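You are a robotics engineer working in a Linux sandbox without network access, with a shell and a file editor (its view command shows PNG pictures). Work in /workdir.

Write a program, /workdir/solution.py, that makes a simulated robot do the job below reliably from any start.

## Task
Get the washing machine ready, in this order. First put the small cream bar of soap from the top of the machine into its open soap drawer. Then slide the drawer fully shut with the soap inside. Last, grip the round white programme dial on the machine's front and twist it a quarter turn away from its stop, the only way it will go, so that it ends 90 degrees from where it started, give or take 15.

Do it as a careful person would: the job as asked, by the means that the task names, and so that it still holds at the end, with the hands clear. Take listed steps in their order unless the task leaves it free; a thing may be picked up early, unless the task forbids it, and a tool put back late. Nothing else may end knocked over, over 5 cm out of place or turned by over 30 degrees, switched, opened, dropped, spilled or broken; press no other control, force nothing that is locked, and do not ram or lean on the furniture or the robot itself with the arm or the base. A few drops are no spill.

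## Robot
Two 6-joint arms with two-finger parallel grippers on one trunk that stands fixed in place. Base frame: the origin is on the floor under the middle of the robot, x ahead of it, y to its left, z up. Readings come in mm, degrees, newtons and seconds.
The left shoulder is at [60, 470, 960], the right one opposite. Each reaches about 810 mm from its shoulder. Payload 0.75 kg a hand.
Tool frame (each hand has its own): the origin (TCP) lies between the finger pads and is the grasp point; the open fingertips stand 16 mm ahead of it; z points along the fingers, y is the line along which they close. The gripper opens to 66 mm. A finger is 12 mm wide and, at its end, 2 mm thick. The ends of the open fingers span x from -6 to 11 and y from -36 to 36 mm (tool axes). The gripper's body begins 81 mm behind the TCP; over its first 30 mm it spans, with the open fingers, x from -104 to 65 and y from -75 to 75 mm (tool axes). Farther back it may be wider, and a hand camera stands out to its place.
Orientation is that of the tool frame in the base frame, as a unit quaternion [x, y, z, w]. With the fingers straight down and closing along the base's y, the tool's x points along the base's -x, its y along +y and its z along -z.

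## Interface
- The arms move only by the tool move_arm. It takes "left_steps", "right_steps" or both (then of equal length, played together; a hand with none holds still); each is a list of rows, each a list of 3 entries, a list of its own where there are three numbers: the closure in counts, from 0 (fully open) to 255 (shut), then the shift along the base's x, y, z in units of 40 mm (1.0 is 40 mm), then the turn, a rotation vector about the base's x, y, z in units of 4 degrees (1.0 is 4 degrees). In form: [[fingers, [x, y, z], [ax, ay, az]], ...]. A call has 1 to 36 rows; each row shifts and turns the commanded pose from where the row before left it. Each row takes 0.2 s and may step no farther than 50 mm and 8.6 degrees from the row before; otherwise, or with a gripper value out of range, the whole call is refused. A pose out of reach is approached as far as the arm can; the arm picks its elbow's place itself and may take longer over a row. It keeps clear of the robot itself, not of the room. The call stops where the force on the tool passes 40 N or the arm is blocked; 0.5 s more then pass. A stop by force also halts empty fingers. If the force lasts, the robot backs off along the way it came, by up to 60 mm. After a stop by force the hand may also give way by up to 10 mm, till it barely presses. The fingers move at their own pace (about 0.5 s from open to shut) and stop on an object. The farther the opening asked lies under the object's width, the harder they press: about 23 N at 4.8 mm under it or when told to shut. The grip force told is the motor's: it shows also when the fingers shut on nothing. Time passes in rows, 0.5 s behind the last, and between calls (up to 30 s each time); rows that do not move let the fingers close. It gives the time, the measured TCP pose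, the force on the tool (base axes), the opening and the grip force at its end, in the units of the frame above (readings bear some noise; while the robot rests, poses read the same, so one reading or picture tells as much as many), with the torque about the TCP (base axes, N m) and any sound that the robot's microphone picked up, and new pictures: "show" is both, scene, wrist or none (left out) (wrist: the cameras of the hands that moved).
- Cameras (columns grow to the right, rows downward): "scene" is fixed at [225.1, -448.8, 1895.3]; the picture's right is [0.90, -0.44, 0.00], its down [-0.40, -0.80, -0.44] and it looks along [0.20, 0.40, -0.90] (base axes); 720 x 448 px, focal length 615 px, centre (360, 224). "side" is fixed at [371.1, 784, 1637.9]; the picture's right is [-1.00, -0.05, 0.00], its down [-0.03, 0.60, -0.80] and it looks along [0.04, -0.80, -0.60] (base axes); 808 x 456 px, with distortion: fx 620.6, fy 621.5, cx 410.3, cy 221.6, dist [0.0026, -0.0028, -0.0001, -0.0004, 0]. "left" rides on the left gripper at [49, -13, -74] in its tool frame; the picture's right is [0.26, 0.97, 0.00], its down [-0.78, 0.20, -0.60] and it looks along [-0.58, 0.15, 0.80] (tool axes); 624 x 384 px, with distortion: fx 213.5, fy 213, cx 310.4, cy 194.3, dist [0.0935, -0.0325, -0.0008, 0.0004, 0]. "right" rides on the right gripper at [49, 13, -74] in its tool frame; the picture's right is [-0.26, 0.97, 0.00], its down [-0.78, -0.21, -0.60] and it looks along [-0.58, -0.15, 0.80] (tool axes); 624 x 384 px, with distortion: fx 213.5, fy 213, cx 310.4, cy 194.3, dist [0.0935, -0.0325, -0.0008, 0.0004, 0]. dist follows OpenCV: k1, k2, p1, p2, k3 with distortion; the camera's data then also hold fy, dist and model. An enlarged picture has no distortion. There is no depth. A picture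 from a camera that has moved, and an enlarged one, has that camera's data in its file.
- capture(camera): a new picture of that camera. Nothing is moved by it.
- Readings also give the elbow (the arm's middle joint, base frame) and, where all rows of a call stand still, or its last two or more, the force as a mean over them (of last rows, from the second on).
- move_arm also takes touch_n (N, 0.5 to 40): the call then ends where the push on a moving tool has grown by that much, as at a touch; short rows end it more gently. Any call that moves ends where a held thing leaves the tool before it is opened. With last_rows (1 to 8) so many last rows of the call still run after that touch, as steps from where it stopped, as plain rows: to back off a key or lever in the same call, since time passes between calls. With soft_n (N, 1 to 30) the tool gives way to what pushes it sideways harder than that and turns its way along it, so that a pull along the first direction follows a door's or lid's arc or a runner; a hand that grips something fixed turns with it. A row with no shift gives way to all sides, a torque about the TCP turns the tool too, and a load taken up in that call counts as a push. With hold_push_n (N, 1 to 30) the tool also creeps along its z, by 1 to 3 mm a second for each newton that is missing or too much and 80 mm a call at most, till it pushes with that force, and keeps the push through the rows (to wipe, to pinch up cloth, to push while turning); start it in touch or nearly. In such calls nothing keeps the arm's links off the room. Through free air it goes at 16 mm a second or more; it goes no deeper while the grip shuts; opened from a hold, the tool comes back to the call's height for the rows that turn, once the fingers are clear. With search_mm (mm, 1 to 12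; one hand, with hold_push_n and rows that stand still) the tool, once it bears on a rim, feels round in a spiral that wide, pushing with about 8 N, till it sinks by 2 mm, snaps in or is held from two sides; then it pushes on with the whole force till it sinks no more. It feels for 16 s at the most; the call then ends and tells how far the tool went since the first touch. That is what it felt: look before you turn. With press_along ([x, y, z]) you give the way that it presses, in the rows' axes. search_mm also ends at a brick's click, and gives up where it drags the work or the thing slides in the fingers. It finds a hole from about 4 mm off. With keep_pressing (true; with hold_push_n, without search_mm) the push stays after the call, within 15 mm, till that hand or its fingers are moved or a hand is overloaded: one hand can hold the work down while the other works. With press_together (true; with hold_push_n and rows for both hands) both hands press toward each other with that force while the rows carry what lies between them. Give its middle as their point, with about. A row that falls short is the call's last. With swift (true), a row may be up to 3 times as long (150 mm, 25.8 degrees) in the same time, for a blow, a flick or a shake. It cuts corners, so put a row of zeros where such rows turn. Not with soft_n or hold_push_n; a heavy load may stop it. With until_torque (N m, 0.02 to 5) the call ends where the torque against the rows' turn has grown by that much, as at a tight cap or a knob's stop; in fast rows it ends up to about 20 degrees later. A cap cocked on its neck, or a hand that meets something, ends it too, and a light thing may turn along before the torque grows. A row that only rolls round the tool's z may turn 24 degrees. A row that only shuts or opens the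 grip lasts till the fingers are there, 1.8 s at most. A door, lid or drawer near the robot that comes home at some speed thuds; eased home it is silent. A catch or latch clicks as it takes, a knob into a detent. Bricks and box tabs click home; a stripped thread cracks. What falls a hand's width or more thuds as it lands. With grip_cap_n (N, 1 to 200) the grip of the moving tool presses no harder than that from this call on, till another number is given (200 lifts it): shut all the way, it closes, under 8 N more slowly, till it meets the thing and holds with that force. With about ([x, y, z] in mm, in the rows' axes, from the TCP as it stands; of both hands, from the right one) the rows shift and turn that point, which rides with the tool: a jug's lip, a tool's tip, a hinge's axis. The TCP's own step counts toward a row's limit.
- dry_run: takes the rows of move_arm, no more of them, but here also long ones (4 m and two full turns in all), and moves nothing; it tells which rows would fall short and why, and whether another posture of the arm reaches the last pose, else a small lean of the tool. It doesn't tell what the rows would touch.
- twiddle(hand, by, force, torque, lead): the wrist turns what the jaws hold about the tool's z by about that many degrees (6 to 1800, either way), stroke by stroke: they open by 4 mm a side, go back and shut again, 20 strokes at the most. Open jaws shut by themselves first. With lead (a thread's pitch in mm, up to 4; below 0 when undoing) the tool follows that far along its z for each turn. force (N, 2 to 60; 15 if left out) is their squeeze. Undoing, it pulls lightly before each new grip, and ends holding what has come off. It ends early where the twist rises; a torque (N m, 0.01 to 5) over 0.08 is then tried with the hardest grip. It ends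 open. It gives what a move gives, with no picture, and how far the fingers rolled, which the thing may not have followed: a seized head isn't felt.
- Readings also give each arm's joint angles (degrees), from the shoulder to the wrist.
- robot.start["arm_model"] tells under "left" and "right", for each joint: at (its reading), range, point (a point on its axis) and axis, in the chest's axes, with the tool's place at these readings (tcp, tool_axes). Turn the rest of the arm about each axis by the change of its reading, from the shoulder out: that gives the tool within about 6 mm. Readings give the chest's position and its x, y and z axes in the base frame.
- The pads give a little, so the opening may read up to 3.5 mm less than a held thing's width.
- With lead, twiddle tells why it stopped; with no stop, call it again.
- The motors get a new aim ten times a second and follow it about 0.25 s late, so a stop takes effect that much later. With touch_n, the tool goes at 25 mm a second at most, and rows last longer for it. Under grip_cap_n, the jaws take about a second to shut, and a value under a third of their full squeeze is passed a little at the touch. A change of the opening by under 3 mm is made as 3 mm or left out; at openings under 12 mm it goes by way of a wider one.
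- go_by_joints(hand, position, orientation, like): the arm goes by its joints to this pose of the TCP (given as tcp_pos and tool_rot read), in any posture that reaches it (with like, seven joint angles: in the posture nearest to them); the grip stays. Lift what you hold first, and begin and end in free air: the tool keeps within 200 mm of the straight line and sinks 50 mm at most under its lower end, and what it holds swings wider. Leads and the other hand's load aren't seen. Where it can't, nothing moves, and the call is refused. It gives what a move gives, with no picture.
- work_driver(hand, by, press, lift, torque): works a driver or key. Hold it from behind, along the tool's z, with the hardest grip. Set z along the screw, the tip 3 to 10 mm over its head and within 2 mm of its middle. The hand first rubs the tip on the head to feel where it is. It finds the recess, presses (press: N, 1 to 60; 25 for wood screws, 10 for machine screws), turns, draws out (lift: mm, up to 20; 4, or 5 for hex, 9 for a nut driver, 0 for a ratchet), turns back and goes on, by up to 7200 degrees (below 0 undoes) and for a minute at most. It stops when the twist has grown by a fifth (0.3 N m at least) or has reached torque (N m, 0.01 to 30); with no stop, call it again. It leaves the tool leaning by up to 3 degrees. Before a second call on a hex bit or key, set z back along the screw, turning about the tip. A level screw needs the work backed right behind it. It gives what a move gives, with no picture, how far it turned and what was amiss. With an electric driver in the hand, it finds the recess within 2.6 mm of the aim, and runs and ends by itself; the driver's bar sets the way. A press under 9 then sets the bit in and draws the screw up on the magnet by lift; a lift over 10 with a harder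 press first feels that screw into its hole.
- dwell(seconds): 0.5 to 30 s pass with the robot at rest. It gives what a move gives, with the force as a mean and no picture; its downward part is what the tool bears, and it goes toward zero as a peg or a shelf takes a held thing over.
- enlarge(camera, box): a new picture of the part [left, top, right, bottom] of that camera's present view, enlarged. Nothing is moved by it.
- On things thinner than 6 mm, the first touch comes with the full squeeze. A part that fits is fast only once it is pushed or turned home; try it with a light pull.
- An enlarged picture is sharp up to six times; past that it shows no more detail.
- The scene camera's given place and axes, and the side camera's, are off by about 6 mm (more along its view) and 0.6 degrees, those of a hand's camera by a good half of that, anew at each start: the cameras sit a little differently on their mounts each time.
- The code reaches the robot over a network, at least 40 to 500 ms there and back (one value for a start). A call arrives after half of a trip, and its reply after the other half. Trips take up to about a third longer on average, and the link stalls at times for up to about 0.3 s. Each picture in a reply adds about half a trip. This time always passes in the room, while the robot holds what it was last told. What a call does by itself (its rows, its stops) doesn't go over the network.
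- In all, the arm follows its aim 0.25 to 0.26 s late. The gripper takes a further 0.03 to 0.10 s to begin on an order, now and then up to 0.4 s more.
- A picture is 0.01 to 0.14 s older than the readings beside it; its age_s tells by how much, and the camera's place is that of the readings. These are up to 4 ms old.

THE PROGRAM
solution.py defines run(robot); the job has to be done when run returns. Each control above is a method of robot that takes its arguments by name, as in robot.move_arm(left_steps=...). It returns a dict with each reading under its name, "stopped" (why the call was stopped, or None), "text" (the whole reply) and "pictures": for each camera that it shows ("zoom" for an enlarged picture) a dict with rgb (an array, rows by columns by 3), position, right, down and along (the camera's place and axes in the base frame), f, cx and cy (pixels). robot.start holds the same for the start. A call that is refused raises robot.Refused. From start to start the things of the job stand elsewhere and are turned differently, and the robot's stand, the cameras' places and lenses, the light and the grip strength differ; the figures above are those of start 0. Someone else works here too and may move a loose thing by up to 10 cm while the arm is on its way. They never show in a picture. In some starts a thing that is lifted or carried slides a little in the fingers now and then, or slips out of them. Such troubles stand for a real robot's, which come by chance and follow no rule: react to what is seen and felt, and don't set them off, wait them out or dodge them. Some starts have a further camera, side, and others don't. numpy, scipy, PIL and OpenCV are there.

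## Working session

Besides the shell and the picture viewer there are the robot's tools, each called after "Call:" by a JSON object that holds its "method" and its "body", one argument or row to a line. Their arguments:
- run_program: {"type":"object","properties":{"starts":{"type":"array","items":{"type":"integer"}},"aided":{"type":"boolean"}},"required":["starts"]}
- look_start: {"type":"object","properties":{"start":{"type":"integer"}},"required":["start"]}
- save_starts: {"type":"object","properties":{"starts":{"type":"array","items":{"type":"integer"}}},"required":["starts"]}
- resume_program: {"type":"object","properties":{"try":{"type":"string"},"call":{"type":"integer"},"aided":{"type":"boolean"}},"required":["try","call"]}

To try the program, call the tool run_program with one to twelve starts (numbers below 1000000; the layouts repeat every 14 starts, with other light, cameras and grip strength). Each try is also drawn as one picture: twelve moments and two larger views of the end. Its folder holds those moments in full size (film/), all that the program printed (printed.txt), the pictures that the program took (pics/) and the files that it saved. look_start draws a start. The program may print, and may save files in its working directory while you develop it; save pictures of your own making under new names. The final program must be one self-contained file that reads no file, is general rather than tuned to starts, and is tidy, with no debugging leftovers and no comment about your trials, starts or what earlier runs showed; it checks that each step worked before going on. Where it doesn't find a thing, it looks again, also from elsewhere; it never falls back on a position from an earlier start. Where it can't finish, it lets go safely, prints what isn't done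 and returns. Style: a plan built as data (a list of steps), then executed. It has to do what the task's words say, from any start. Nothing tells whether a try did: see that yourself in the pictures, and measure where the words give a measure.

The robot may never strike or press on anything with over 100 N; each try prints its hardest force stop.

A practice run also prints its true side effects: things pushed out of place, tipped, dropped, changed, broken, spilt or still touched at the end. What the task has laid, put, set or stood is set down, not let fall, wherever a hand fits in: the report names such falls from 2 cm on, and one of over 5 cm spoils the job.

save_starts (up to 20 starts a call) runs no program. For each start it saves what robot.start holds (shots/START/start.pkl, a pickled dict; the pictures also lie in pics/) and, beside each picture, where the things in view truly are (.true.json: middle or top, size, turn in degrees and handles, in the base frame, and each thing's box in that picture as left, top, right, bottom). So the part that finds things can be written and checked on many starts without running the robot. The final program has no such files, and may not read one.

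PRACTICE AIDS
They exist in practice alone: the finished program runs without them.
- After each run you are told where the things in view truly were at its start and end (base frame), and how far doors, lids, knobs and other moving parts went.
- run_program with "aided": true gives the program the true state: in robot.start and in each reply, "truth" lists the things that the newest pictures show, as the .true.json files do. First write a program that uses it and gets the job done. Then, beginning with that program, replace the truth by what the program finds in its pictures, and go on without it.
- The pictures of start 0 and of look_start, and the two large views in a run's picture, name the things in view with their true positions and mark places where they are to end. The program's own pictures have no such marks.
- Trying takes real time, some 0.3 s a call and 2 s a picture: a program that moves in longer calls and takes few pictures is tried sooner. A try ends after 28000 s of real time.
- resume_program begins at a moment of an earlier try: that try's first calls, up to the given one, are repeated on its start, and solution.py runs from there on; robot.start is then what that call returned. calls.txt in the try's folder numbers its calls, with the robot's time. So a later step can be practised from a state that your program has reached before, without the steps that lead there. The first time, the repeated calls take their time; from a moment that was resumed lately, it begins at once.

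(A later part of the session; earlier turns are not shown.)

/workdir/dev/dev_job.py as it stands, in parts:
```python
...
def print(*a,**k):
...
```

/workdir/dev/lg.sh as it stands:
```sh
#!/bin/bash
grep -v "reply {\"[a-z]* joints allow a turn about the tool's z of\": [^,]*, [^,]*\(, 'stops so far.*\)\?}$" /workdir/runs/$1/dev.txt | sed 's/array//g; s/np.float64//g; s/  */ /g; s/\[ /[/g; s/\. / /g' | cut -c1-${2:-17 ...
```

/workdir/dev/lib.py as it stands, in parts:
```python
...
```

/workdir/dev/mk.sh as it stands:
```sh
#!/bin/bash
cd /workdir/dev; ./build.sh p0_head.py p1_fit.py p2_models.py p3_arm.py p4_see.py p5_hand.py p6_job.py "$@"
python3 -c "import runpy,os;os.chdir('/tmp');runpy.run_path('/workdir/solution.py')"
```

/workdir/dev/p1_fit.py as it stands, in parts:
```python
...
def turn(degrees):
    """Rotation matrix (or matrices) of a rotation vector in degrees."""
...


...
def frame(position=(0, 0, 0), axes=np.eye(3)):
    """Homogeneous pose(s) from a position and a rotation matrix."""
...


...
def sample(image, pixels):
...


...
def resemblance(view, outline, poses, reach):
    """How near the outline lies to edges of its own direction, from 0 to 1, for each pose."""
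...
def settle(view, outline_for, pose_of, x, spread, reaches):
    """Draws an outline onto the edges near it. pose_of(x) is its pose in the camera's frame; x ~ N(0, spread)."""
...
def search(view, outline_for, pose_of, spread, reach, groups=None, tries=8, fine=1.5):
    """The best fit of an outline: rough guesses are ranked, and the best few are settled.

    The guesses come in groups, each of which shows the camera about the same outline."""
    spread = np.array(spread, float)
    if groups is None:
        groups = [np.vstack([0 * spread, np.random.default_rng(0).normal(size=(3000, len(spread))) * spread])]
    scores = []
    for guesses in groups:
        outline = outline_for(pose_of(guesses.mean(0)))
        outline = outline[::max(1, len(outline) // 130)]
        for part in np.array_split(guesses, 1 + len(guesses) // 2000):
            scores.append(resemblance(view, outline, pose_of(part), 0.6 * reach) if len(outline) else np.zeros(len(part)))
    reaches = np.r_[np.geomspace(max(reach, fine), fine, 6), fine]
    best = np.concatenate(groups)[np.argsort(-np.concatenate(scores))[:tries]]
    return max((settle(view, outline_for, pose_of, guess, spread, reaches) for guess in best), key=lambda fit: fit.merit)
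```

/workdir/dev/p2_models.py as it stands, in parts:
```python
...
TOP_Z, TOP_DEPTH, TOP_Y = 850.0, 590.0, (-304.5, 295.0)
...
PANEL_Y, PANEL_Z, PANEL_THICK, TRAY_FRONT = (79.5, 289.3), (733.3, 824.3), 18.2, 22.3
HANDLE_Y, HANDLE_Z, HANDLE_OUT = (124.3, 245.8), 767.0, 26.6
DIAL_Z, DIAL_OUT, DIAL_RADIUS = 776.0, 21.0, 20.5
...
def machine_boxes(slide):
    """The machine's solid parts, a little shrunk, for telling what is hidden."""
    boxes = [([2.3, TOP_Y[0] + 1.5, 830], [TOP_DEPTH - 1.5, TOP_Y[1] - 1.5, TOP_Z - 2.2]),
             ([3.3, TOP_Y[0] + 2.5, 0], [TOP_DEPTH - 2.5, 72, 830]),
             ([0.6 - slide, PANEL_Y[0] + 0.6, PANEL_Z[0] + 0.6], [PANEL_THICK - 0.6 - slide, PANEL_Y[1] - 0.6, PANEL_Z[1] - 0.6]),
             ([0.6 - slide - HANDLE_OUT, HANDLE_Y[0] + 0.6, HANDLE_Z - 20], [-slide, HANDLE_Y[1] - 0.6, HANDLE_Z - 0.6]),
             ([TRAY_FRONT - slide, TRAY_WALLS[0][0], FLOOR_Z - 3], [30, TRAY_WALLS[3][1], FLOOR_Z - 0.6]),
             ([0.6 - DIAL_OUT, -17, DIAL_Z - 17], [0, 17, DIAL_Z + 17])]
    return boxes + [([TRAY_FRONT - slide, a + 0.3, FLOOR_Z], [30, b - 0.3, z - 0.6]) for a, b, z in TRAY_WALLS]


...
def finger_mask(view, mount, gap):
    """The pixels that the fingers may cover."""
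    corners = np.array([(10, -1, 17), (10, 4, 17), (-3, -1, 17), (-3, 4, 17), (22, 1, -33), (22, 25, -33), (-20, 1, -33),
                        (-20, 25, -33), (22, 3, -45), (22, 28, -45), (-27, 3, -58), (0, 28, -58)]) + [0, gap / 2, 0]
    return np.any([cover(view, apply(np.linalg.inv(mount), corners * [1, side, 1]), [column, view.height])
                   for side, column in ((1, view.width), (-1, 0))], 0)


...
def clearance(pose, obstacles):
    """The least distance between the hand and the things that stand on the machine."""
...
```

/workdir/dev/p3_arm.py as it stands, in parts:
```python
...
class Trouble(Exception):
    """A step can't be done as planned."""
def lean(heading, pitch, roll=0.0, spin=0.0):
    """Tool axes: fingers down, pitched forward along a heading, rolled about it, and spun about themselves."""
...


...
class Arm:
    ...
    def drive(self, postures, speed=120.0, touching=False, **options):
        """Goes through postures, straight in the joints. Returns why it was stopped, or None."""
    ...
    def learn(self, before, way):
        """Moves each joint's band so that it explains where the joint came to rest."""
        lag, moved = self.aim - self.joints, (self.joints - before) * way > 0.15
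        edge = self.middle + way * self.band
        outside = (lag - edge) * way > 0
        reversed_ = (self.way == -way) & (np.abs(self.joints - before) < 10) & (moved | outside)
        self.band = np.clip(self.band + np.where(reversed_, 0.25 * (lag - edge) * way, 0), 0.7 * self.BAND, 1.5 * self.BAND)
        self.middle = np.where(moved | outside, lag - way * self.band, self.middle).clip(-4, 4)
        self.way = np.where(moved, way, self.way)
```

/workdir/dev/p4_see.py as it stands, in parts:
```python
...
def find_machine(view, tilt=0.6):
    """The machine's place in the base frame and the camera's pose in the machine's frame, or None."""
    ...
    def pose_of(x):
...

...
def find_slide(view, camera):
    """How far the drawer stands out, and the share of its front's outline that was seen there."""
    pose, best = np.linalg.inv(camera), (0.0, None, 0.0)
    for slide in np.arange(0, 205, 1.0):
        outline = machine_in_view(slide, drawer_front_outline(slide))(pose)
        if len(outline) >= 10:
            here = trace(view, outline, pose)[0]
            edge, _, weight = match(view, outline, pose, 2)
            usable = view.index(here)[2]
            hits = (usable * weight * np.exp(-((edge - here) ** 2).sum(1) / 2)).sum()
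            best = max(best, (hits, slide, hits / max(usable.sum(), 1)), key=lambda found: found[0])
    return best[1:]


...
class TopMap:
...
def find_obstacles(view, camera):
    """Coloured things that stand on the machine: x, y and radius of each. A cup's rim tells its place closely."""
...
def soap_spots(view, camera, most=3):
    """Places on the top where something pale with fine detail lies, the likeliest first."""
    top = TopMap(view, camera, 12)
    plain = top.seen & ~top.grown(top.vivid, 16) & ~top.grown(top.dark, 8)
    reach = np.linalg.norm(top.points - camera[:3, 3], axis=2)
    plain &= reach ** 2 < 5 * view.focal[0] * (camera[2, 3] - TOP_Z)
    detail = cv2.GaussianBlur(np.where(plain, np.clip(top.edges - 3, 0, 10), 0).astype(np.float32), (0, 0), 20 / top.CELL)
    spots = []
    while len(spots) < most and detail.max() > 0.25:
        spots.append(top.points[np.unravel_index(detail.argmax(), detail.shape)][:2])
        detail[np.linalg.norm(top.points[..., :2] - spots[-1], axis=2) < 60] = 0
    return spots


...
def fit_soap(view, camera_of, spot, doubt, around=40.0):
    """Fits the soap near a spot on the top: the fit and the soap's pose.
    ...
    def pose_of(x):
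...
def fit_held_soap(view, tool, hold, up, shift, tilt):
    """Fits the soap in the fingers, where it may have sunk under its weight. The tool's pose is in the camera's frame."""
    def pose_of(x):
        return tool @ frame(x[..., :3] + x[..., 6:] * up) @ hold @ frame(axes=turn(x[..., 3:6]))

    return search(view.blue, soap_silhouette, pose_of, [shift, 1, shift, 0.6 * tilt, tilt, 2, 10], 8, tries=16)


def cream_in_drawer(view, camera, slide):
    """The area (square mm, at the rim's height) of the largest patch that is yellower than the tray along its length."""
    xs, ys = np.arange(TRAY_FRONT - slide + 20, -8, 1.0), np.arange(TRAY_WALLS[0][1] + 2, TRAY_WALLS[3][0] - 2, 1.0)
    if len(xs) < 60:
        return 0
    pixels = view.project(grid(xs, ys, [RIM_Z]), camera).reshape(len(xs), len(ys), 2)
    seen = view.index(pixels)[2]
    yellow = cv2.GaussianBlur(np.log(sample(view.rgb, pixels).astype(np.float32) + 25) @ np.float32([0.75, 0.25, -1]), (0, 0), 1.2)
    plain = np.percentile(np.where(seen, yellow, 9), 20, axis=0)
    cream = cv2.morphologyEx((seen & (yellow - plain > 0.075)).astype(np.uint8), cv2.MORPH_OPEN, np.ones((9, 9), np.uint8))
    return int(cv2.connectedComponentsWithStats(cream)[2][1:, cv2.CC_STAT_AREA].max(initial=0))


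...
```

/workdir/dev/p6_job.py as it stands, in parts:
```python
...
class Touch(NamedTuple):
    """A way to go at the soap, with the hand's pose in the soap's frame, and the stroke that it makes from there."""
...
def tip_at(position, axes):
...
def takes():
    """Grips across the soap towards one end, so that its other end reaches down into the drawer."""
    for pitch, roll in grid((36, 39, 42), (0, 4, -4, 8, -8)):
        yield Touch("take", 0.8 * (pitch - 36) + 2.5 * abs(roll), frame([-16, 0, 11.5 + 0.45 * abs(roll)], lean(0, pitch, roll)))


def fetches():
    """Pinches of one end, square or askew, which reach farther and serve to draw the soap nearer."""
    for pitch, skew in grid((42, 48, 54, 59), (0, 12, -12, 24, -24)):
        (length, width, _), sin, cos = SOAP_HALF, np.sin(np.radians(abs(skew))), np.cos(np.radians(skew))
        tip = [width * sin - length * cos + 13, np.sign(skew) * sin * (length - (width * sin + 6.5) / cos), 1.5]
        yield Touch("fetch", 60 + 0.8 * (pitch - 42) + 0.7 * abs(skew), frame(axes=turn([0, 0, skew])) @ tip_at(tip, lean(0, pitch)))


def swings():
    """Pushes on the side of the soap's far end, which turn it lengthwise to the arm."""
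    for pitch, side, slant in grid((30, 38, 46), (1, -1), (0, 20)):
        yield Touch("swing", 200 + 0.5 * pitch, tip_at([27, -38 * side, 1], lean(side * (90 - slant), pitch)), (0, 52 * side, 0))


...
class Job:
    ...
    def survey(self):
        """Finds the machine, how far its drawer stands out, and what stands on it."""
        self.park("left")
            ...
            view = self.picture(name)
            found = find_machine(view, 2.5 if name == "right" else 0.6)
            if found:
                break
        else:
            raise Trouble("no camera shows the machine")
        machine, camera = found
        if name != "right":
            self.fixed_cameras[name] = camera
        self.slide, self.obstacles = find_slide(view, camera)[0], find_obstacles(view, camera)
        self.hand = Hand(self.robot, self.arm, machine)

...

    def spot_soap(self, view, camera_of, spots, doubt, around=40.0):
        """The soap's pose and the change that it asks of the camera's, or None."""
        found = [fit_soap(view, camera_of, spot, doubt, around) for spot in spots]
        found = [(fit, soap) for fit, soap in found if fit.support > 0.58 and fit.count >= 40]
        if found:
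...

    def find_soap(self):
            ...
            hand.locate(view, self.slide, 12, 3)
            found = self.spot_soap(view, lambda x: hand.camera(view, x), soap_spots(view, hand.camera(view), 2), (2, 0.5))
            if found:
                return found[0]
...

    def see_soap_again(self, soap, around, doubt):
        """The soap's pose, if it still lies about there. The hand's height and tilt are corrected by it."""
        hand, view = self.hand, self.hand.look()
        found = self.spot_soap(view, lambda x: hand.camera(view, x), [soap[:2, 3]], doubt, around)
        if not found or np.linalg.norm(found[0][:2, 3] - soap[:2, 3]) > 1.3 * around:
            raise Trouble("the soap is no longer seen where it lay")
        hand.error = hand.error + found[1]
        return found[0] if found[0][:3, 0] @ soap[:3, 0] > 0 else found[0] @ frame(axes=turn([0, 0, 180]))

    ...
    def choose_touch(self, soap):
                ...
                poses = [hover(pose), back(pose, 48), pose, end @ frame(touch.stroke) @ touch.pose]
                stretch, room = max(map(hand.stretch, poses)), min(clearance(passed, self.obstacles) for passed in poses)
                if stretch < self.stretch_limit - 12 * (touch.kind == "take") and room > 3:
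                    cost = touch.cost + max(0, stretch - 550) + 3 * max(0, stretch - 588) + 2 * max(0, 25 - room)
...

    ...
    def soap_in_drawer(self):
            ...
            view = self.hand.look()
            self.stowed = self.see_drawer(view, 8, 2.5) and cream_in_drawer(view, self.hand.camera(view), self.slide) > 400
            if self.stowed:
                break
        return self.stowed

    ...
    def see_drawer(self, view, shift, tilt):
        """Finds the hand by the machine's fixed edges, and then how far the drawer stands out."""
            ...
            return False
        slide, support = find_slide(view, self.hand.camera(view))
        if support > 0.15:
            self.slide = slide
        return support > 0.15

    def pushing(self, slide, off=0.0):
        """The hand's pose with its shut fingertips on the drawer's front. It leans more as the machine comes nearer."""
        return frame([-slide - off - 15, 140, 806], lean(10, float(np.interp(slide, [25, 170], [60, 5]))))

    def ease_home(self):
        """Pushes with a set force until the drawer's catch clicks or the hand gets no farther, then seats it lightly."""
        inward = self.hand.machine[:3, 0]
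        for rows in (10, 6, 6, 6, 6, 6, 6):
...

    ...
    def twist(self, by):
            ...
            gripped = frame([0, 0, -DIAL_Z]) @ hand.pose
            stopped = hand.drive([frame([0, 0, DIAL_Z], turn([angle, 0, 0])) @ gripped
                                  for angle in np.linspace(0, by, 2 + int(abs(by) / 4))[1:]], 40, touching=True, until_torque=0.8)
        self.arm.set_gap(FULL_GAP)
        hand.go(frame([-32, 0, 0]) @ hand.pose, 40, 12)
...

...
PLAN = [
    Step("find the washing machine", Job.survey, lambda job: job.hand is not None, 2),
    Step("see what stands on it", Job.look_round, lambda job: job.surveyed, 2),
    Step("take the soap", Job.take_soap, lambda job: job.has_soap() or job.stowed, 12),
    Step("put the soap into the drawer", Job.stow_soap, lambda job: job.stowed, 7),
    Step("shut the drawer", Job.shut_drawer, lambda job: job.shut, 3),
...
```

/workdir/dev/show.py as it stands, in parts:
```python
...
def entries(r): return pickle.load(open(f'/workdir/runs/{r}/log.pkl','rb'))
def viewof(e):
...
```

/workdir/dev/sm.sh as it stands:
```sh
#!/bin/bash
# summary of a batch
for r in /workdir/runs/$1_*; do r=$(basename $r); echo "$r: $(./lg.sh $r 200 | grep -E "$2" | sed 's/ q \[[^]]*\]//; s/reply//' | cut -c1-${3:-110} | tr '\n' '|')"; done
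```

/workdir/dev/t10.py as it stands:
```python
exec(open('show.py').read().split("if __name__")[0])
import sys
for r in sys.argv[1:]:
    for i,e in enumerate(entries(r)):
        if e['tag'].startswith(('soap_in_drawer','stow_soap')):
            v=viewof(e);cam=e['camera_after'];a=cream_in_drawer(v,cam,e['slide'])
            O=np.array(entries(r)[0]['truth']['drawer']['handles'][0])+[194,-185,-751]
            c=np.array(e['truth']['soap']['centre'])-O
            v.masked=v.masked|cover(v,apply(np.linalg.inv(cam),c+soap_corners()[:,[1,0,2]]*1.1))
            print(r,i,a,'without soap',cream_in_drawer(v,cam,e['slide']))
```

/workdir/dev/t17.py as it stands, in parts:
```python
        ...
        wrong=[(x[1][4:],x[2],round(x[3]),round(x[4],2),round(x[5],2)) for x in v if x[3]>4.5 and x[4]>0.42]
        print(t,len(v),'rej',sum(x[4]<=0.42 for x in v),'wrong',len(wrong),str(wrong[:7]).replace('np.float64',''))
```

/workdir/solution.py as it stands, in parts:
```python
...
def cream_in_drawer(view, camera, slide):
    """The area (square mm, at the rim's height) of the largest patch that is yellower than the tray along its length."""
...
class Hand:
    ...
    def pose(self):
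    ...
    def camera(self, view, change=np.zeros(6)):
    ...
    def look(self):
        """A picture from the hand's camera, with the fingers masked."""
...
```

View /tmp/m.png

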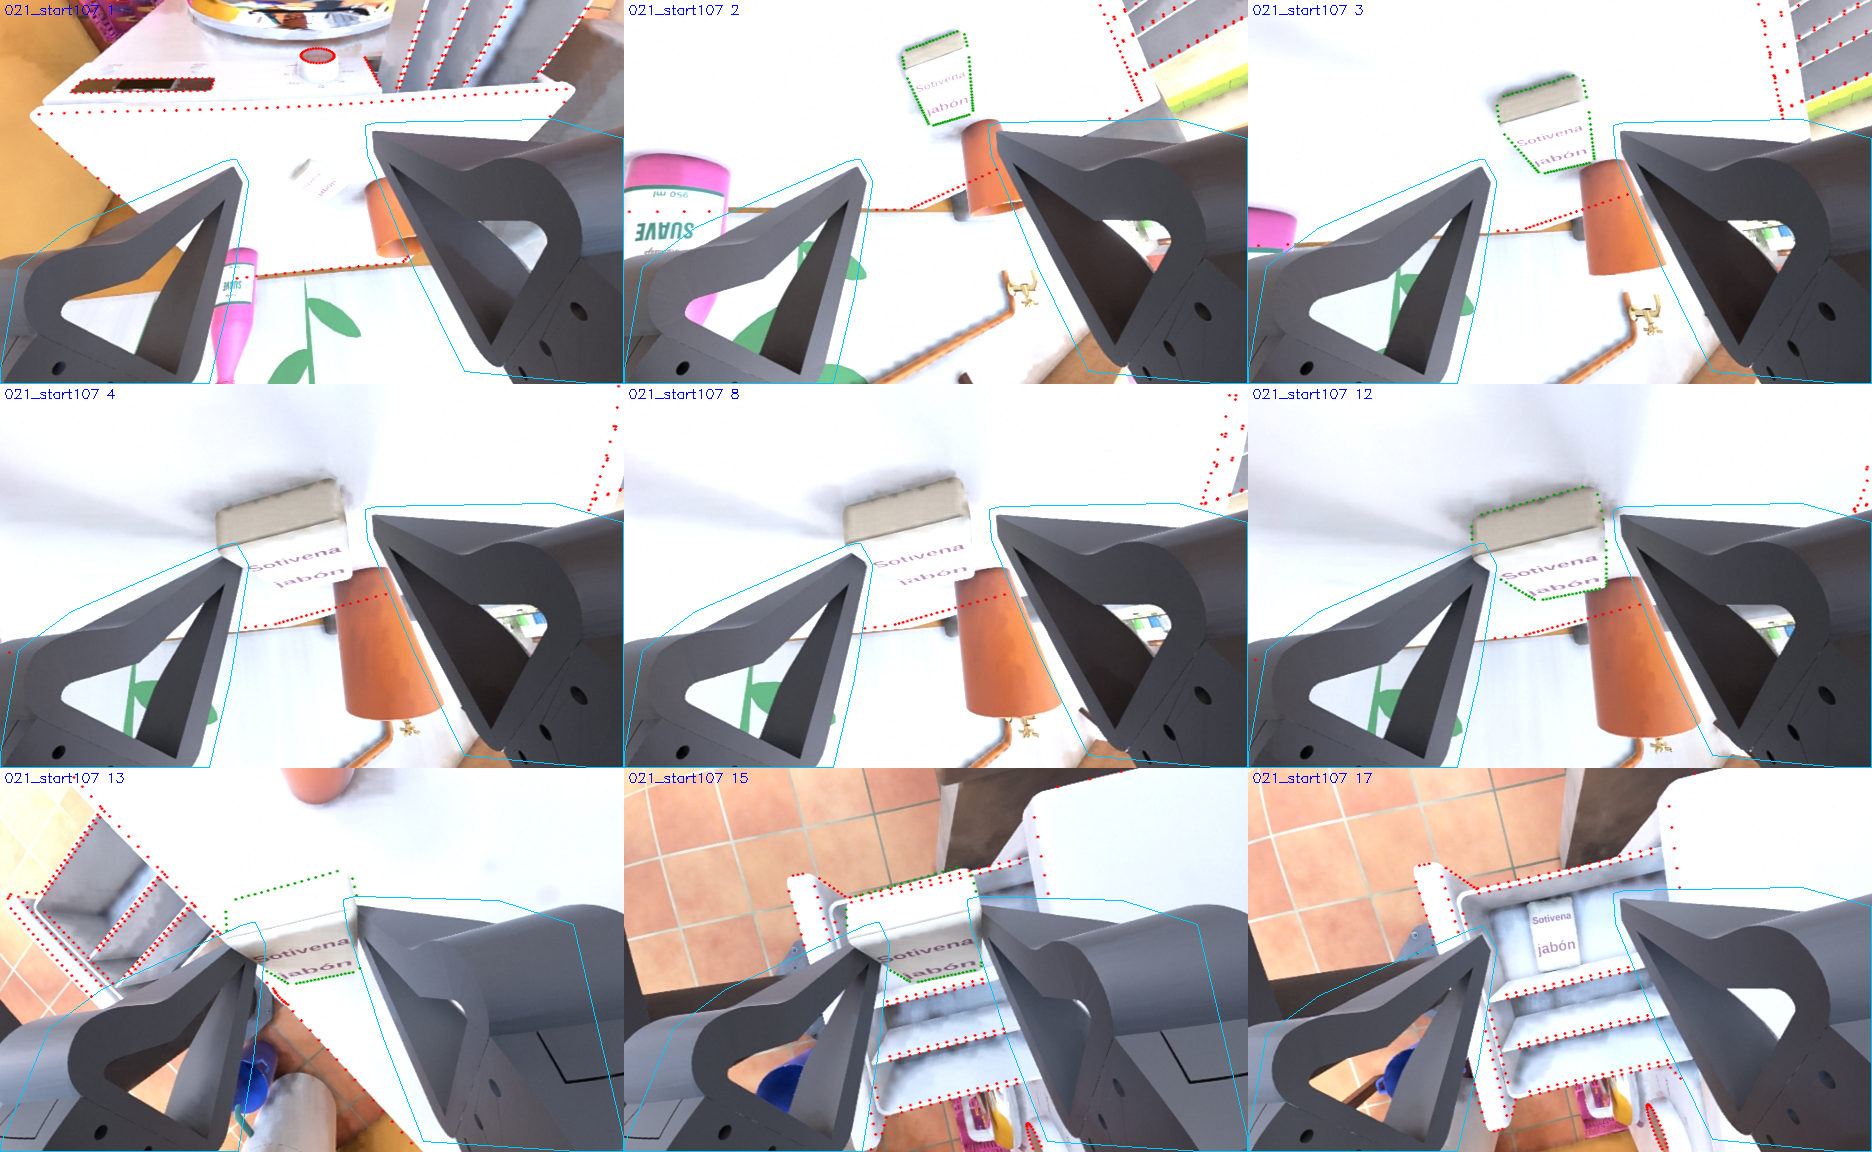

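```bash
cd /workdir/dev; cat > t20.py <<'EOF'
exec(open('show.py').read().split("if __name__")[0])
import glob,os,collections,sys
from multiprocessing import Pool
cv2.setNumThreads(1)
def work(r):
    out=[];rng=np.random.default_rng(1);last=None;stage=0
    try: L=entries(r)
    except Exception: return out
    for i,e in enumerate(L):
        if not e['tag'].startswith('see_soap_again'):
            stage=0
            if 'soap' in e and e['tag'].startswith('find'): last=e['soap']
            continue
        around,doubt=((45,(10,3)),(16,(4,1.2)),(10,(2,0.5)))[min(stage,2)];stage+=1
        soap=e.get('soap',last)
        if soap is None: continue
        last=soap
        v=viewof(e);hand=e.get('camera_after',e['camera'])@np.linalg.inv(e['mount'])
        cam=lambda x:frame(hand[:3,3]+x[...,:3],turn(x[...,3:])@hand[:3,:3])@e['mount']
        f,s=fit_soap(v,cam,soap[:2,3]+rng.normal(size=2)*around/5,doubt,around)
        good=(f.support,f.count,np.linalg.norm(s[:2,3]-soap[:2,3]))
        a=rng.uniform(0,6.28);d=rng.uniform(1.3*around+12,100);spot=soap[:2,3]+d*np.array([np.cos(a),np.sin(a)])
        f,s=fit_soap(v,cam,spot,doubt,around)
        ok=np.linalg.norm(s[:2,3]-spot)<1.3*around and f.count>=40
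        out.append((stage,r,i,*good,f.support*ok))
    return out
if __name__=='__main__':
    rs=[os.path.basename(d) for d in sorted(glob.glob('../runs/01[3-7]_*')+glob.glob('../runs/021_*'))]
    with Pool(4) as p: res=sum(p.map(work,rs),[])
    for st in (1,2,3):
        v=[x for x in res if x[0]==st]
        print(st,len(v),'lowest right',[(x[1][4:],round(x[3],2),x[4],round(x[5],1)) for x in sorted(v,key=lambda x:x[3])[:7]])
        print('   lowest count',sorted(x[4] for x in v)[:5],'far',[(x[1][4:],round(x[5],1),round(x[3],2)) for x in v if x[5]>4])
        print('   highest wrong',[round(x[6],2) for x in sorted(v,key=lambda x:-x[6])[:12]])
EOF
nproc; time python3 t20.py | sed 's/np.float64//g'
```

```text
2
1 74 lowest right [('start107', (0.7), 74, (0.3)), ('start107', (0.73), 74, (0.9)), ('start107', (0.76), 70, (0.1)), ('start157', (0.93), 74, (1.1)), ('start28', (0.94), 69, (1.7)), ('start158', (0.94), 73, (0.2)), ('start103', (0.95), 73, (0.6))]
   lowest count [63, 63, 64, 65, 67] far []
   highest wrong [(0.58), (0.53), (0.52), (0.48), (0.39), (0.39), (0.34), (0.19), (0.19), (0.13), (0.05), (0.04)]
2 74 lowest right [('start15', (0.0), 56, (3.2)), ('start25', (0.0), 81, (3.2)), ('start2', (0.0), 70, (10.6)), ('start34', (0.0), 75, (3.2)), ('start9', (0.02), 65, (5.7)), ('start7', (0.04), 65, (14.1)), ('start12', (0.1), 76, (24.4))]
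   lowest count [53, 54, 54, 56, 56] far [('start9', (5.7), (0.02)), ('start12', (24.4), (0.1)), ('start7', (14.1), (0.04)), ('start2', (10.6), (0.0))]
   highest wrong [(0.35), (0.22), (0.19), (0.18), (0.18), (0.18), (0.17), (0.17), (0.17), (0.16), (0.15), (0.13)]
3 59 lowest right [('start107', (0.4), 58, (2.9)), ('start107', (0.53), 58, (1.6)), ('start23', (0.7), 57, (0.1)), ('start107', (0.71), 58, (0.0)), ('start157', (0.71), 58, (0.1)), ('start37', (0.72), 56, (0.0)), ('start26', (0.74), 57, (0.1))]
   lowest count [54, 54, 54, 55, 56] far []
   highest wrong [(0.33), (0.28), (0.26), (0.25), (0.22), (0.16), (0.15), (0.07), (0.06), (0.05), (0.03), (0.01)]
real	3m4.661s
user	5m49.041s
sys	0m5.207s
```

```bash
cd /workdir/dev; cat build.sh; python3 - <<'EOF'
import re
s=open('p6_job.py').read()
def rep(a,b):
    global s
    assert s.count(a)==1,(a,s.count(a))
    s=s.replace(a,b)
rep('''    def spot_soap(self, view, camera_of, spots, doubt, around=40.0):
        """The soap's pose and the change that it asks of the camera's, or None."""''','''    def spot_soap(self, view, camera_of, spots, doubt, around=40.0, least=0.58):
        """The soap's pose and the change that it asks of the camera's; None if too little of its outline shows."""''')
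rep("if fit.support > 0.58 and fit.count >= 40]","if fit.support > least and fit.count >= 40]")
rep('''        """The soap's pose, if it still lies about there. The hand's height and tilt are corrected by it."""
        hand, view = self.hand, self.hand.look()
        found = self.spot_soap(view, lambda x: hand.camera(view, x), [soap[:2, 3]], doubt, around)
''','''        """The soap's pose, if it still lies about there. The hand's height and tilt are corrected by it.

        Glare may hide part of the outline, so the narrower the search, the less of it is asked for."""
        hand, view = self.hand, self.hand.look()
        least = np.interp(around, [10, 16, 45], [0.35, 0.42, 0.52])
        found = self.spot_soap(view, lambda x: hand.camera(view, x), [soap[:2, 3]], doubt, around, least)
''')
rep('''            self.stowed = self.see_drawer(view, 8, 2.5) and cream_in_drawer(view, self.hand.camera(view), self.slide) > 400
            if self.stowed:
                break
''','''            if self.see_drawer(view, 8, 2.5) and cream_in_drawer(view, self.hand.camera(view), self.slide) > 250:
                self.stowed = True
                break
''')
open('p6_job.py','w').write(s)
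EOF
./mk.sh; awk 'length>120{print FILENAME": "FNR": "length}' p*.py; head -20 ../solution.py; python3 -m pyflakes ../solution.py 2>&1 | head
```

```text
#!/bin/bash
cd /workdir/dev; cat "$@" > ../solution.py
p1_fit.py: 242: 122
p1_fit.py: 245: 121
p2_models.py: 65: 130
p2_models.py: 66: 121
p2_models.py: 121: 121
p3_arm.py: 171: 124
p4_see.py: 106: 122
p4_see.py: 137: 122
p4_see.py: 145: 121
p4_see.py: 151: 131
p4_see.py: 153: 123
p6_job.py: 27: 129
p6_job.py: 35: 133
p6_job.py: 41: 129
p6_job.py: 118: 122
p6_job.py: 191: 121
p6_job.py: 351: 121
p6_job.py: 429: 130
from collections import Counter
from functools import cached_property
from typing import Callable, NamedTuple

import cv2
import numpy as np
from scipy.spatial.transform import Rotation

# ---------------------------------------------------------------- geometry

def turn(degrees):
    """Rotation matrix (or matrices) of a rotation vector in degrees."""
    return Rotation.from_rotvec(np.array(degrees, float), degrees=True).as_matrix()


def turn_of(matrix):
    return Rotation.from_matrix(matrix).as_rotvec(degrees=True)


def frame(position=(0, 0, 0), axes=np.eye(3)):
python3.13: No module named pyflakes
```

```bash
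cd /workdir/dev; ./sm.sh 021 "cream|FAILED" 60; ./sm.sh 017 "cream|FAILED" 60; ./sm.sh 016 "cream|FAILED" 60; python3 t10.py 021_start107 021_start113 021_start122
```

```text
021_start103:  cream 1461|
021_start105:  cream 1865|
021_start107: == FAILED take the soap|== FAILED take the soap| cream 1061|
021_start113:  cream 666|
021_start115:  cream 1758|
021_start119:  cream 1934|
021_start122:  cream 893|
021_start127:  cream 1738|
021_start143:  cream 1872|
021_start157:  cream 1859|
021_start158:  cream 1776|
021_start159: == FAILED take the soap| cream 0| cream 0| cream 1229|
017_start19:  cream 1874|
017_start2:  cream 1914|
017_start28:  cream 1910|
017_start29:  cream 1897|
017_start30:  cream 1969|
017_start31:  cream 1808|
017_start32:  cream 2037|
017_start33:  cream 1311|
017_start34: == FAILED take the soap| cream 1190|
017_start35:  cream 1955|
017_start36:  cream 1826|
017_start37:  cream 1640|
016_start10: == FAILED put the soap into the drawer| cream 1928|
016_start2: == FAILED put the soap into the drawer|== FAILED take the soap| cream 1879|
016_start8: == FAILED put the soap into the drawer| cream 1877|
021_start107 17 1061 without soap 0
021_start113 12 666 without soap 0
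021_start122 9 893 without soap 0
```

```bash
cd /workdir/dev; python3 - <<'EOF'
def edit(name,*pairs):
    s=open(name).read()
    for a,b in pairs:
        assert s.count(a)==1,(name,a,s.count(a))
        s=s.replace(a,b)
    open(name,'w').write(s)

edit('p0_head.py',("from collections import Counter\n",'''"""Gets a washing machine ready: soap into its drawer, drawer shut, programme dial turned by a quarter.

The right arm does the work. Outlines of the machine and the soap are fitted to the pictures; that gives their places
and, before each touch, the hand's true pose. PLAN, at the end, lists the steps and the check for each.
"""
from collections import Counter
'''),("import Rotation\n\n","import Rotation\n\n\n"))
edit('p1_fit.py',
('''            scores.append(resemblance(view, outline, pose_of(part), 0.6 * reach) if len(outline) else np.zeros(len(part)))
''','''            scores.append(resemblance(view, outline, pose_of(part), 0.6 * reach) if len(outline) else 0 * part[:, 0])
'''),
('''    return max((settle(view, outline_for, pose_of, guess, spread, reaches) for guess in best), key=lambda fit: fit.merit)
''','''    fits = [settle(view, outline_for, pose_of, guess, spread, reaches) for guess in best]
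    return max(fits, key=lambda fit: fit.merit)
'''))
edit('p2_models.py',
('''    boxes = [([2.3, TOP_Y[0] + 1.5, 830]''','''    panel = np.array([[-slide, PANEL_THICK - slide], PANEL_Y, PANEL_Z]).T
    handle = np.array([[-slide - HANDLE_OUT, -slide], HANDLE_Y, [HANDLE_Z - 20.6, HANDLE_Z]]).T
    boxes = [([2.3, TOP_Y[0] + 1.5, 830]'''),
('''             ([0.6 - slide, PANEL_Y[0] + 0.6, PANEL_Z[0] + 0.6], [PANEL_THICK - 0.6 - slide, PANEL_Y[1] - 0.6, PANEL_Z[1] - 0.6]),
             ([0.6 - slide - HANDLE_OUT, HANDLE_Y[0] + 0.6, HANDLE_Z - 20], [-slide, HANDLE_Y[1] - 0.6, HANDLE_Z - 0.6]),
''','''             (panel[0] + 0.6, panel[1] - 0.6),
             (handle[0] + 0.6, handle[1] - [0, 0.6, 0.6]),
'''),
('''    corners = np.array([(10, -1, 17), (10, 4, 17), (-3, -1, 17), (-3, 4, 17), (22, 1, -33), (22, 25, -33), (-20, 1, -33),
                        (-20, 25, -33), (22, 3, -45), (22, 28, -45), (-27, 3, -58), (0, 28, -58)]) + [0, gap / 2, 0]
''','''    corners = np.array([(10, -1, 17), (10, 4, 17), (-3, -1, 17), (-3, 4, 17),
                        (22, 1, -33), (22, 25, -33), (-20, 1, -33), (-20, 25, -33),
                        (22, 3, -45), (22, 28, -45), (-27, 3, -58), (0, 28, -58)]) + [0, gap / 2, 0]
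'''))
edit('p3_arm.py',
('''        self.band = np.clip(self.band + np.where(reversed_, 0.25 * (lag - edge) * way, 0), 0.7 * self.BAND, 1.5 * self.BAND)
''','''        wider = np.where(reversed_, 0.25 * (lag - edge) * way, 0)
        self.band = np.clip(self.band + wider, 0.7 * self.BAND, 1.5 * self.BAND)
'''))
edit('p4_see.py',
('''    detail = cv2.GaussianBlur(np.where(plain, np.clip(top.edges - 3, 0, 10), 0).astype(np.float32), (0, 0), 20 / top.CELL)
''','''    detail = np.where(plain, np.clip(top.edges - 3, 0, 10), 0).astype(np.float32)
    detail = cv2.GaussianBlur(detail, (0, 0), 20 / top.CELL)
'''),
('''    """Fits the soap in the fingers, where it may have sunk under its weight. The tool's pose is in the camera's frame."""
''','''    """Fits the soap in the fingers, where it may have sunk under its weight. The tool is in the camera's frame."""
'''),
('''    """The area (square mm, at the rim's height) of the largest patch that is yellower than the tray along its length."""
''','''    """The area (square mm, at the rim's height) of the largest patch that is yellower than the rest of the tray."""
'''),
('''    yellow = cv2.GaussianBlur(np.log(sample(view.rgb, pixels).astype(np.float32) + 25) @ np.float32([0.75, 0.25, -1]), (0, 0), 1.2)
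''','''    yellow = np.log(sample(view.rgb, pixels).astype(np.float32) + 25) @ np.float32([0.75, 0.25, -1])
    yellow = cv2.GaussianBlur(yellow, (0, 0), 1.2)
'''),
('''    cream = cv2.morphologyEx((seen & (yellow - plain > 0.075)).astype(np.uint8), cv2.MORPH_OPEN, np.ones((9, 9), np.uint8))
''','''    cream = (seen & (yellow - plain > 0.075)).astype(np.uint8)
    cream = cv2.morphologyEx(cream, cv2.MORPH_OPEN, np.ones((9, 9), np.uint8))
'''))
edit('p6_job.py',
('''        yield Touch("take", 0.8 * (pitch - 36) + 2.5 * abs(roll), frame([-16, 0, 11.5 + 0.45 * abs(roll)], lean(0, pitch, roll)))
''','''        pose = frame([-16, 0, 11.5 + 0.45 * abs(roll)], lean(0, pitch, roll))
        yield Touch("take", 0.8 * (pitch - 36) + 2.5 * abs(roll), pose)
'''),
('''        yield Touch("fetch", 60 + 0.8 * (pitch - 42) + 0.7 * abs(skew), frame(axes=turn([0, 0, skew])) @ tip_at(tip, lean(0, pitch)))
''','''        pose = frame(axes=turn([0, 0, skew])) @ tip_at(tip, lean(0, pitch))
        yield Touch("fetch", 60 + 0.8 * (pitch - 42) + 0.7 * abs(skew), pose)
'''),
('''        yield Touch("swing", 200 + 0.5 * pitch, tip_at([27, -38 * side, 1], lean(side * (90 - slant), pitch)), (0, 52 * side, 0))
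''','''        pose = tip_at([27, -38 * side, 1], lean(side * (90 - slant), pitch))
        yield Touch("swing", 200 + 0.5 * pitch, pose, (0, 52 * side, 0))
'''),
('''            found = self.spot_soap(view, lambda x: hand.camera(view, x), soap_spots(view, hand.camera(view), 2), (2, 0.5))
''','''            spots = soap_spots(view, hand.camera(view), 2)
            found = self.spot_soap(view, lambda x: hand.camera(view, x), spots, (2, 0.5))
'''),
('''                stretch, room = max(map(hand.stretch, poses)), min(clearance(passed, self.obstacles) for passed in poses)
''','''                stretch = max(map(hand.stretch, poses))
                room = min(clearance(passed, self.obstacles) for passed in poses)
'''),
('''        """The hand's pose with its shut fingertips on the drawer's front. It leans more as the machine comes nearer."""
''','''        """The hand's pose with its shut fingertips on the drawer's front. It leans more as the machine comes near."""
''') if 0 else ('''        """Pushes with a set force until the drawer's catch clicks or the hand gets no farther, then seats it lightly."""
''','''        """Pushes with a set force until the catch clicks or the hand gets no farther, then seats the drawer lightly."""
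'''),
('''            stopped = hand.drive([frame([0, 0, DIAL_Z], turn([angle, 0, 0])) @ gripped
                                  for angle in np.linspace(0, by, 2 + int(abs(by) / 4))[1:]], 40, touching=True, until_torque=0.8)
''','''            angles = np.linspace(0, by, 2 + int(abs(by) / 4))[1:]
            poses = [frame([0, 0, DIAL_Z], turn([angle, 0, 0])) @ gripped for angle in angles]
            stopped = hand.drive(poses, 40, touching=True, until_torque=0.8)
'''))
EOF
./mk.sh; awk 'length>120{print FILENAME": "FNR": "length}' p*.py; python3 - <<'EOF'
import ast,re
src=open('/workdir/solution.py').read();t=ast.parse(src)
names=[n.name for n in ast.walk(t) if isinstance(n,(ast.FunctionDef,ast.ClassDef))]
names+=[x.id for n in t.body if isinstance(n,ast.Assign) for tg in n.targets for x in ast.walk(tg) if isinstance(x,ast.Name)]
names+=list({n.attr for n in ast.walk(t) if isinstance(n,ast.Attribute) and isinstance(n.ctx,ast.Store)})
print([n for n in names if len(re.findall(r'\b'+n+r'\b',src))<2])
for f in ast.walk(t):
    if isinstance(f,ast.FunctionDef):
        st={x.id for x in ast.walk(f) if isinstance(x,ast.Name) and isinstance(x.ctx,ast.Store)}|{a.arg for a in f.args.args}
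        ld={x.id for x in ast.walk(f) if isinstance(x,ast.Name) and isinstance(x.ctx,ast.Load)}
        if st-ld-{'_','self'}: print(f.name,st-ld)
EOF
grep -n "open(\|truth\|pickle\|import " ../solution.py
```

```text
['run']
6:from collections import Counter
7:from functools import cached_property
8:from typing import Callable, NamedTuple
10:import cv2
11:import numpy as np
12:from scipy.spatial.transform import Rotation
```

```bash
cd /workdir/dev; python3 - <<'EOF'
def edit(name,*pairs):
    s=open(name).read()
    for a,b in pairs:
        assert s.count(a)==1,(name,a,s.count(a))
        s=s.replace(a,b)
    open(name,'w').write(s)
edit('p6_job.py',
('''            found = find_machine(view, 2.5 if name == "right" else 0.6)
            if found:
                break
        else:
            raise Trouble("no camera shows the machine")
''','''            found = find_machine(view, 2.5 if name == "right" else 0.6)
            self.slide = find_slide(view, found[1]) if found else None
            if self.slide is not None:
                break
        else:
            raise Trouble("no camera shows the machine and its drawer")
'''),
('''        self.slide, self.obstacles = find_slide(view, camera)[0], find_obstacles(view, camera)
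''','''        self.obstacles = find_obstacles(view, camera)
'''),
('''        slide, support = find_slide(view, self.hand.camera(view))
        if support > 0.15:
            self.slide = slide
        return support > 0.15
''','''        slide = find_slide(view, self.hand.camera(view))
        if slide is not None:
            self.slide = slide
        return slide is not None
'''))
edit('p4_see.py',
('''    """How far the drawer stands out, and the share of its front's outline that was seen there."""
''','''    """How far the drawer stands out, or None if too little of its front's outline is seen."""
'''),
('''    return best[1:]
''','''    return best[1] if best[2] > 0.15 else None
'''))
EOF
./mk.sh; grep -h "find_slide" ../runs/0{13,14,15,16,17,21}_*/dev.txt | sed 's/np.float64//g; s/[(),]//g' | awk '{print $3}' | sort -n | head -5; grep -m1 -h "find_slide" ../runs/0{13,14,15,16,17,21}_*/dev.txt | sed 's/np.float64//g; s/[(),]//g' | awk '{print $3, $2}' | sort -n | head -5; cat t19.py | head -30
```

```text
0.16239551332623364
0.1684553649617057
0.2214785498905861
0.22190916172940908
0.22923751747491136
0.45465540530055093 170.0
0.4967102071507293 170.0
0.4992648160603618 171.0
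0.49932440858859733 171.0
0.5001634822991009 170.0
exec(open('lib.py').read())
from multiprocessing import Pool
cv2.setNumThreads(1)
def work(s):
    st,T,O=start(s);v=View(st['pictures']['scene']);f=find_machine(v)
    if f is None: res=None
    else:
        m,c=f;ob=find_obstacles(v,c);cup=(np.array(T['cup']['centre'])-O)[:2] if 'cup' in T else None
        res=(np.linalg.norm((m[:3,3]-O)[:2]),turn_of(m[:3,:3])[2],find_slide(v,c)[0],(np.linalg.norm(ob[:,:2]-cup,axis=1).min() if len(ob) else 999) if cup is not None else -1)
    r=st['pictures']['right']['rgb'].astype(float);fing=r[330:380,20:120].reshape(-1,3)
    g=r.mean(2);noise=np.median(np.abs(g-cv2.blur(g,(3,3))));hi=np.percentile(r.reshape(-1,3),97,axis=0)
    return s,res,hi,noise,np.percentile(np.abs(cv2.Laplacian(cv2.GaussianBlur(g,(0,0),.7),cv2.CV_64F)),99)/hi.mean()*100
if __name__=='__main__':
    with Pool(2) as p: R=p.map(work,range(100,160))
    print('none',[r[0] for r in R if r[1] is None]);A=np.array([[r[0],*r[1]] for r in R if r[1]])
    for k,n in ((1,'pos'),(2,'yaw'),(4,'cup')): print(n,A[np.argsort(-np.abs(A[:,k]))[:6]][:,[0,k]].tolist().__repr__()[:0],[(int(a[0]),round(float(a[k]),1)) for a in A[np.argsort(-np.abs(A[:,k]))[:7]]])
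    print('slide',Counter(A[:,3].tolist()))
    for n,key in (('dark',lambda r:r[2].mean()),('bright',lambda r:-r[2].mean()),('warm',lambda r:r[2][2]/r[2][0]),('cool',lambda r:r[2][0]/r[2][2]),('noisy',lambda r:-r[3]/r[2].mean()),('blur',lambda r:r[4])):
        print(n,[(r[0],round(float(key(r)),3)) for r in sorted(R,key=key)[:6]])
```

```bash
cd /workdir/runs; grep -B3 -A3 -E "find_slide.*(0\.1[0-9]{4}|0\.2[0-3][0-9]{4})[0-9]*\)\)" 0{13,14,15,16,17,21}_*/dev.txt | grep -v reply | sed 's/np.float64//g; s/array//g' | cut -c1-170 | grep -E "find_slide|drawer|look" | head -50
```

```text
014_start4/dev.txt-look 11 shut_drawer/attempt hand [-63.1  59.1 936.3] gap 65.8 mount [-0.6  4.2  2.1]
014_start4/dev.txt:  find_slide ((2.0), (0.22190916172940908))
014_start4/dev.txt-  drawer True 2.0 true -0.0 (([ 94., 224., 751.]), 87.0, 0)
016_start8/dev.txt-look 20 shut_drawer/attempt hand [-63.9  58.7 935. ] gap 65.5 mount [-4.4  6.   0.8]
016_start8/dev.txt:  find_slide ((6.0), (0.1684553649617057))
016_start8/dev.txt-  drawer True 6.0 true -0.0 (([ 90., 224., 751.]), 88.0, 0)
016_start8/dev.txt-look 21 shut_drawer/attempt hand [-45.2 109.7 947.7] gap 65.5 mount [-4.4  6.   0.8]
017_start31/dev.txt-look 11 shut_drawer/attempt hand [-68.4  60.1 935.8] gap 65.5 mount [-4.1 -1.6 -1.6]
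017_start31/dev.txt:  find_slide ((0.0), (0.16239551332623364))
017_start31/dev.txt-  drawer True 0.0 true -0.0 (([ 88., 224., 751.]), -87.0, 0)
021_start113/dev.txt-look 14 shut_drawer/attempt hand [-66.5  58.  932. ] gap 65.9 mount [-2.4 -2.   3.8]
021_start113/dev.txt:  find_slide ((0.0), (0.2214785498905861))
021_start113/dev.txt-  drawer True 0.0 true -0.0 (([ 90., 224., 751.]), -87.0, 0)
021_start158/dev.txt-look 11 shut_drawer/attempt hand [-66.3  61.  933.3] gap 65.7 mount [1.1 1.7 0.5]
021_start158/dev.txt:  find_slide ((0.0), (0.22923751747491136))
021_start158/dev.txt-  drawer True 0.0 true -0.0 (([ 94., 223., 751.]), -88.0, 0)
```

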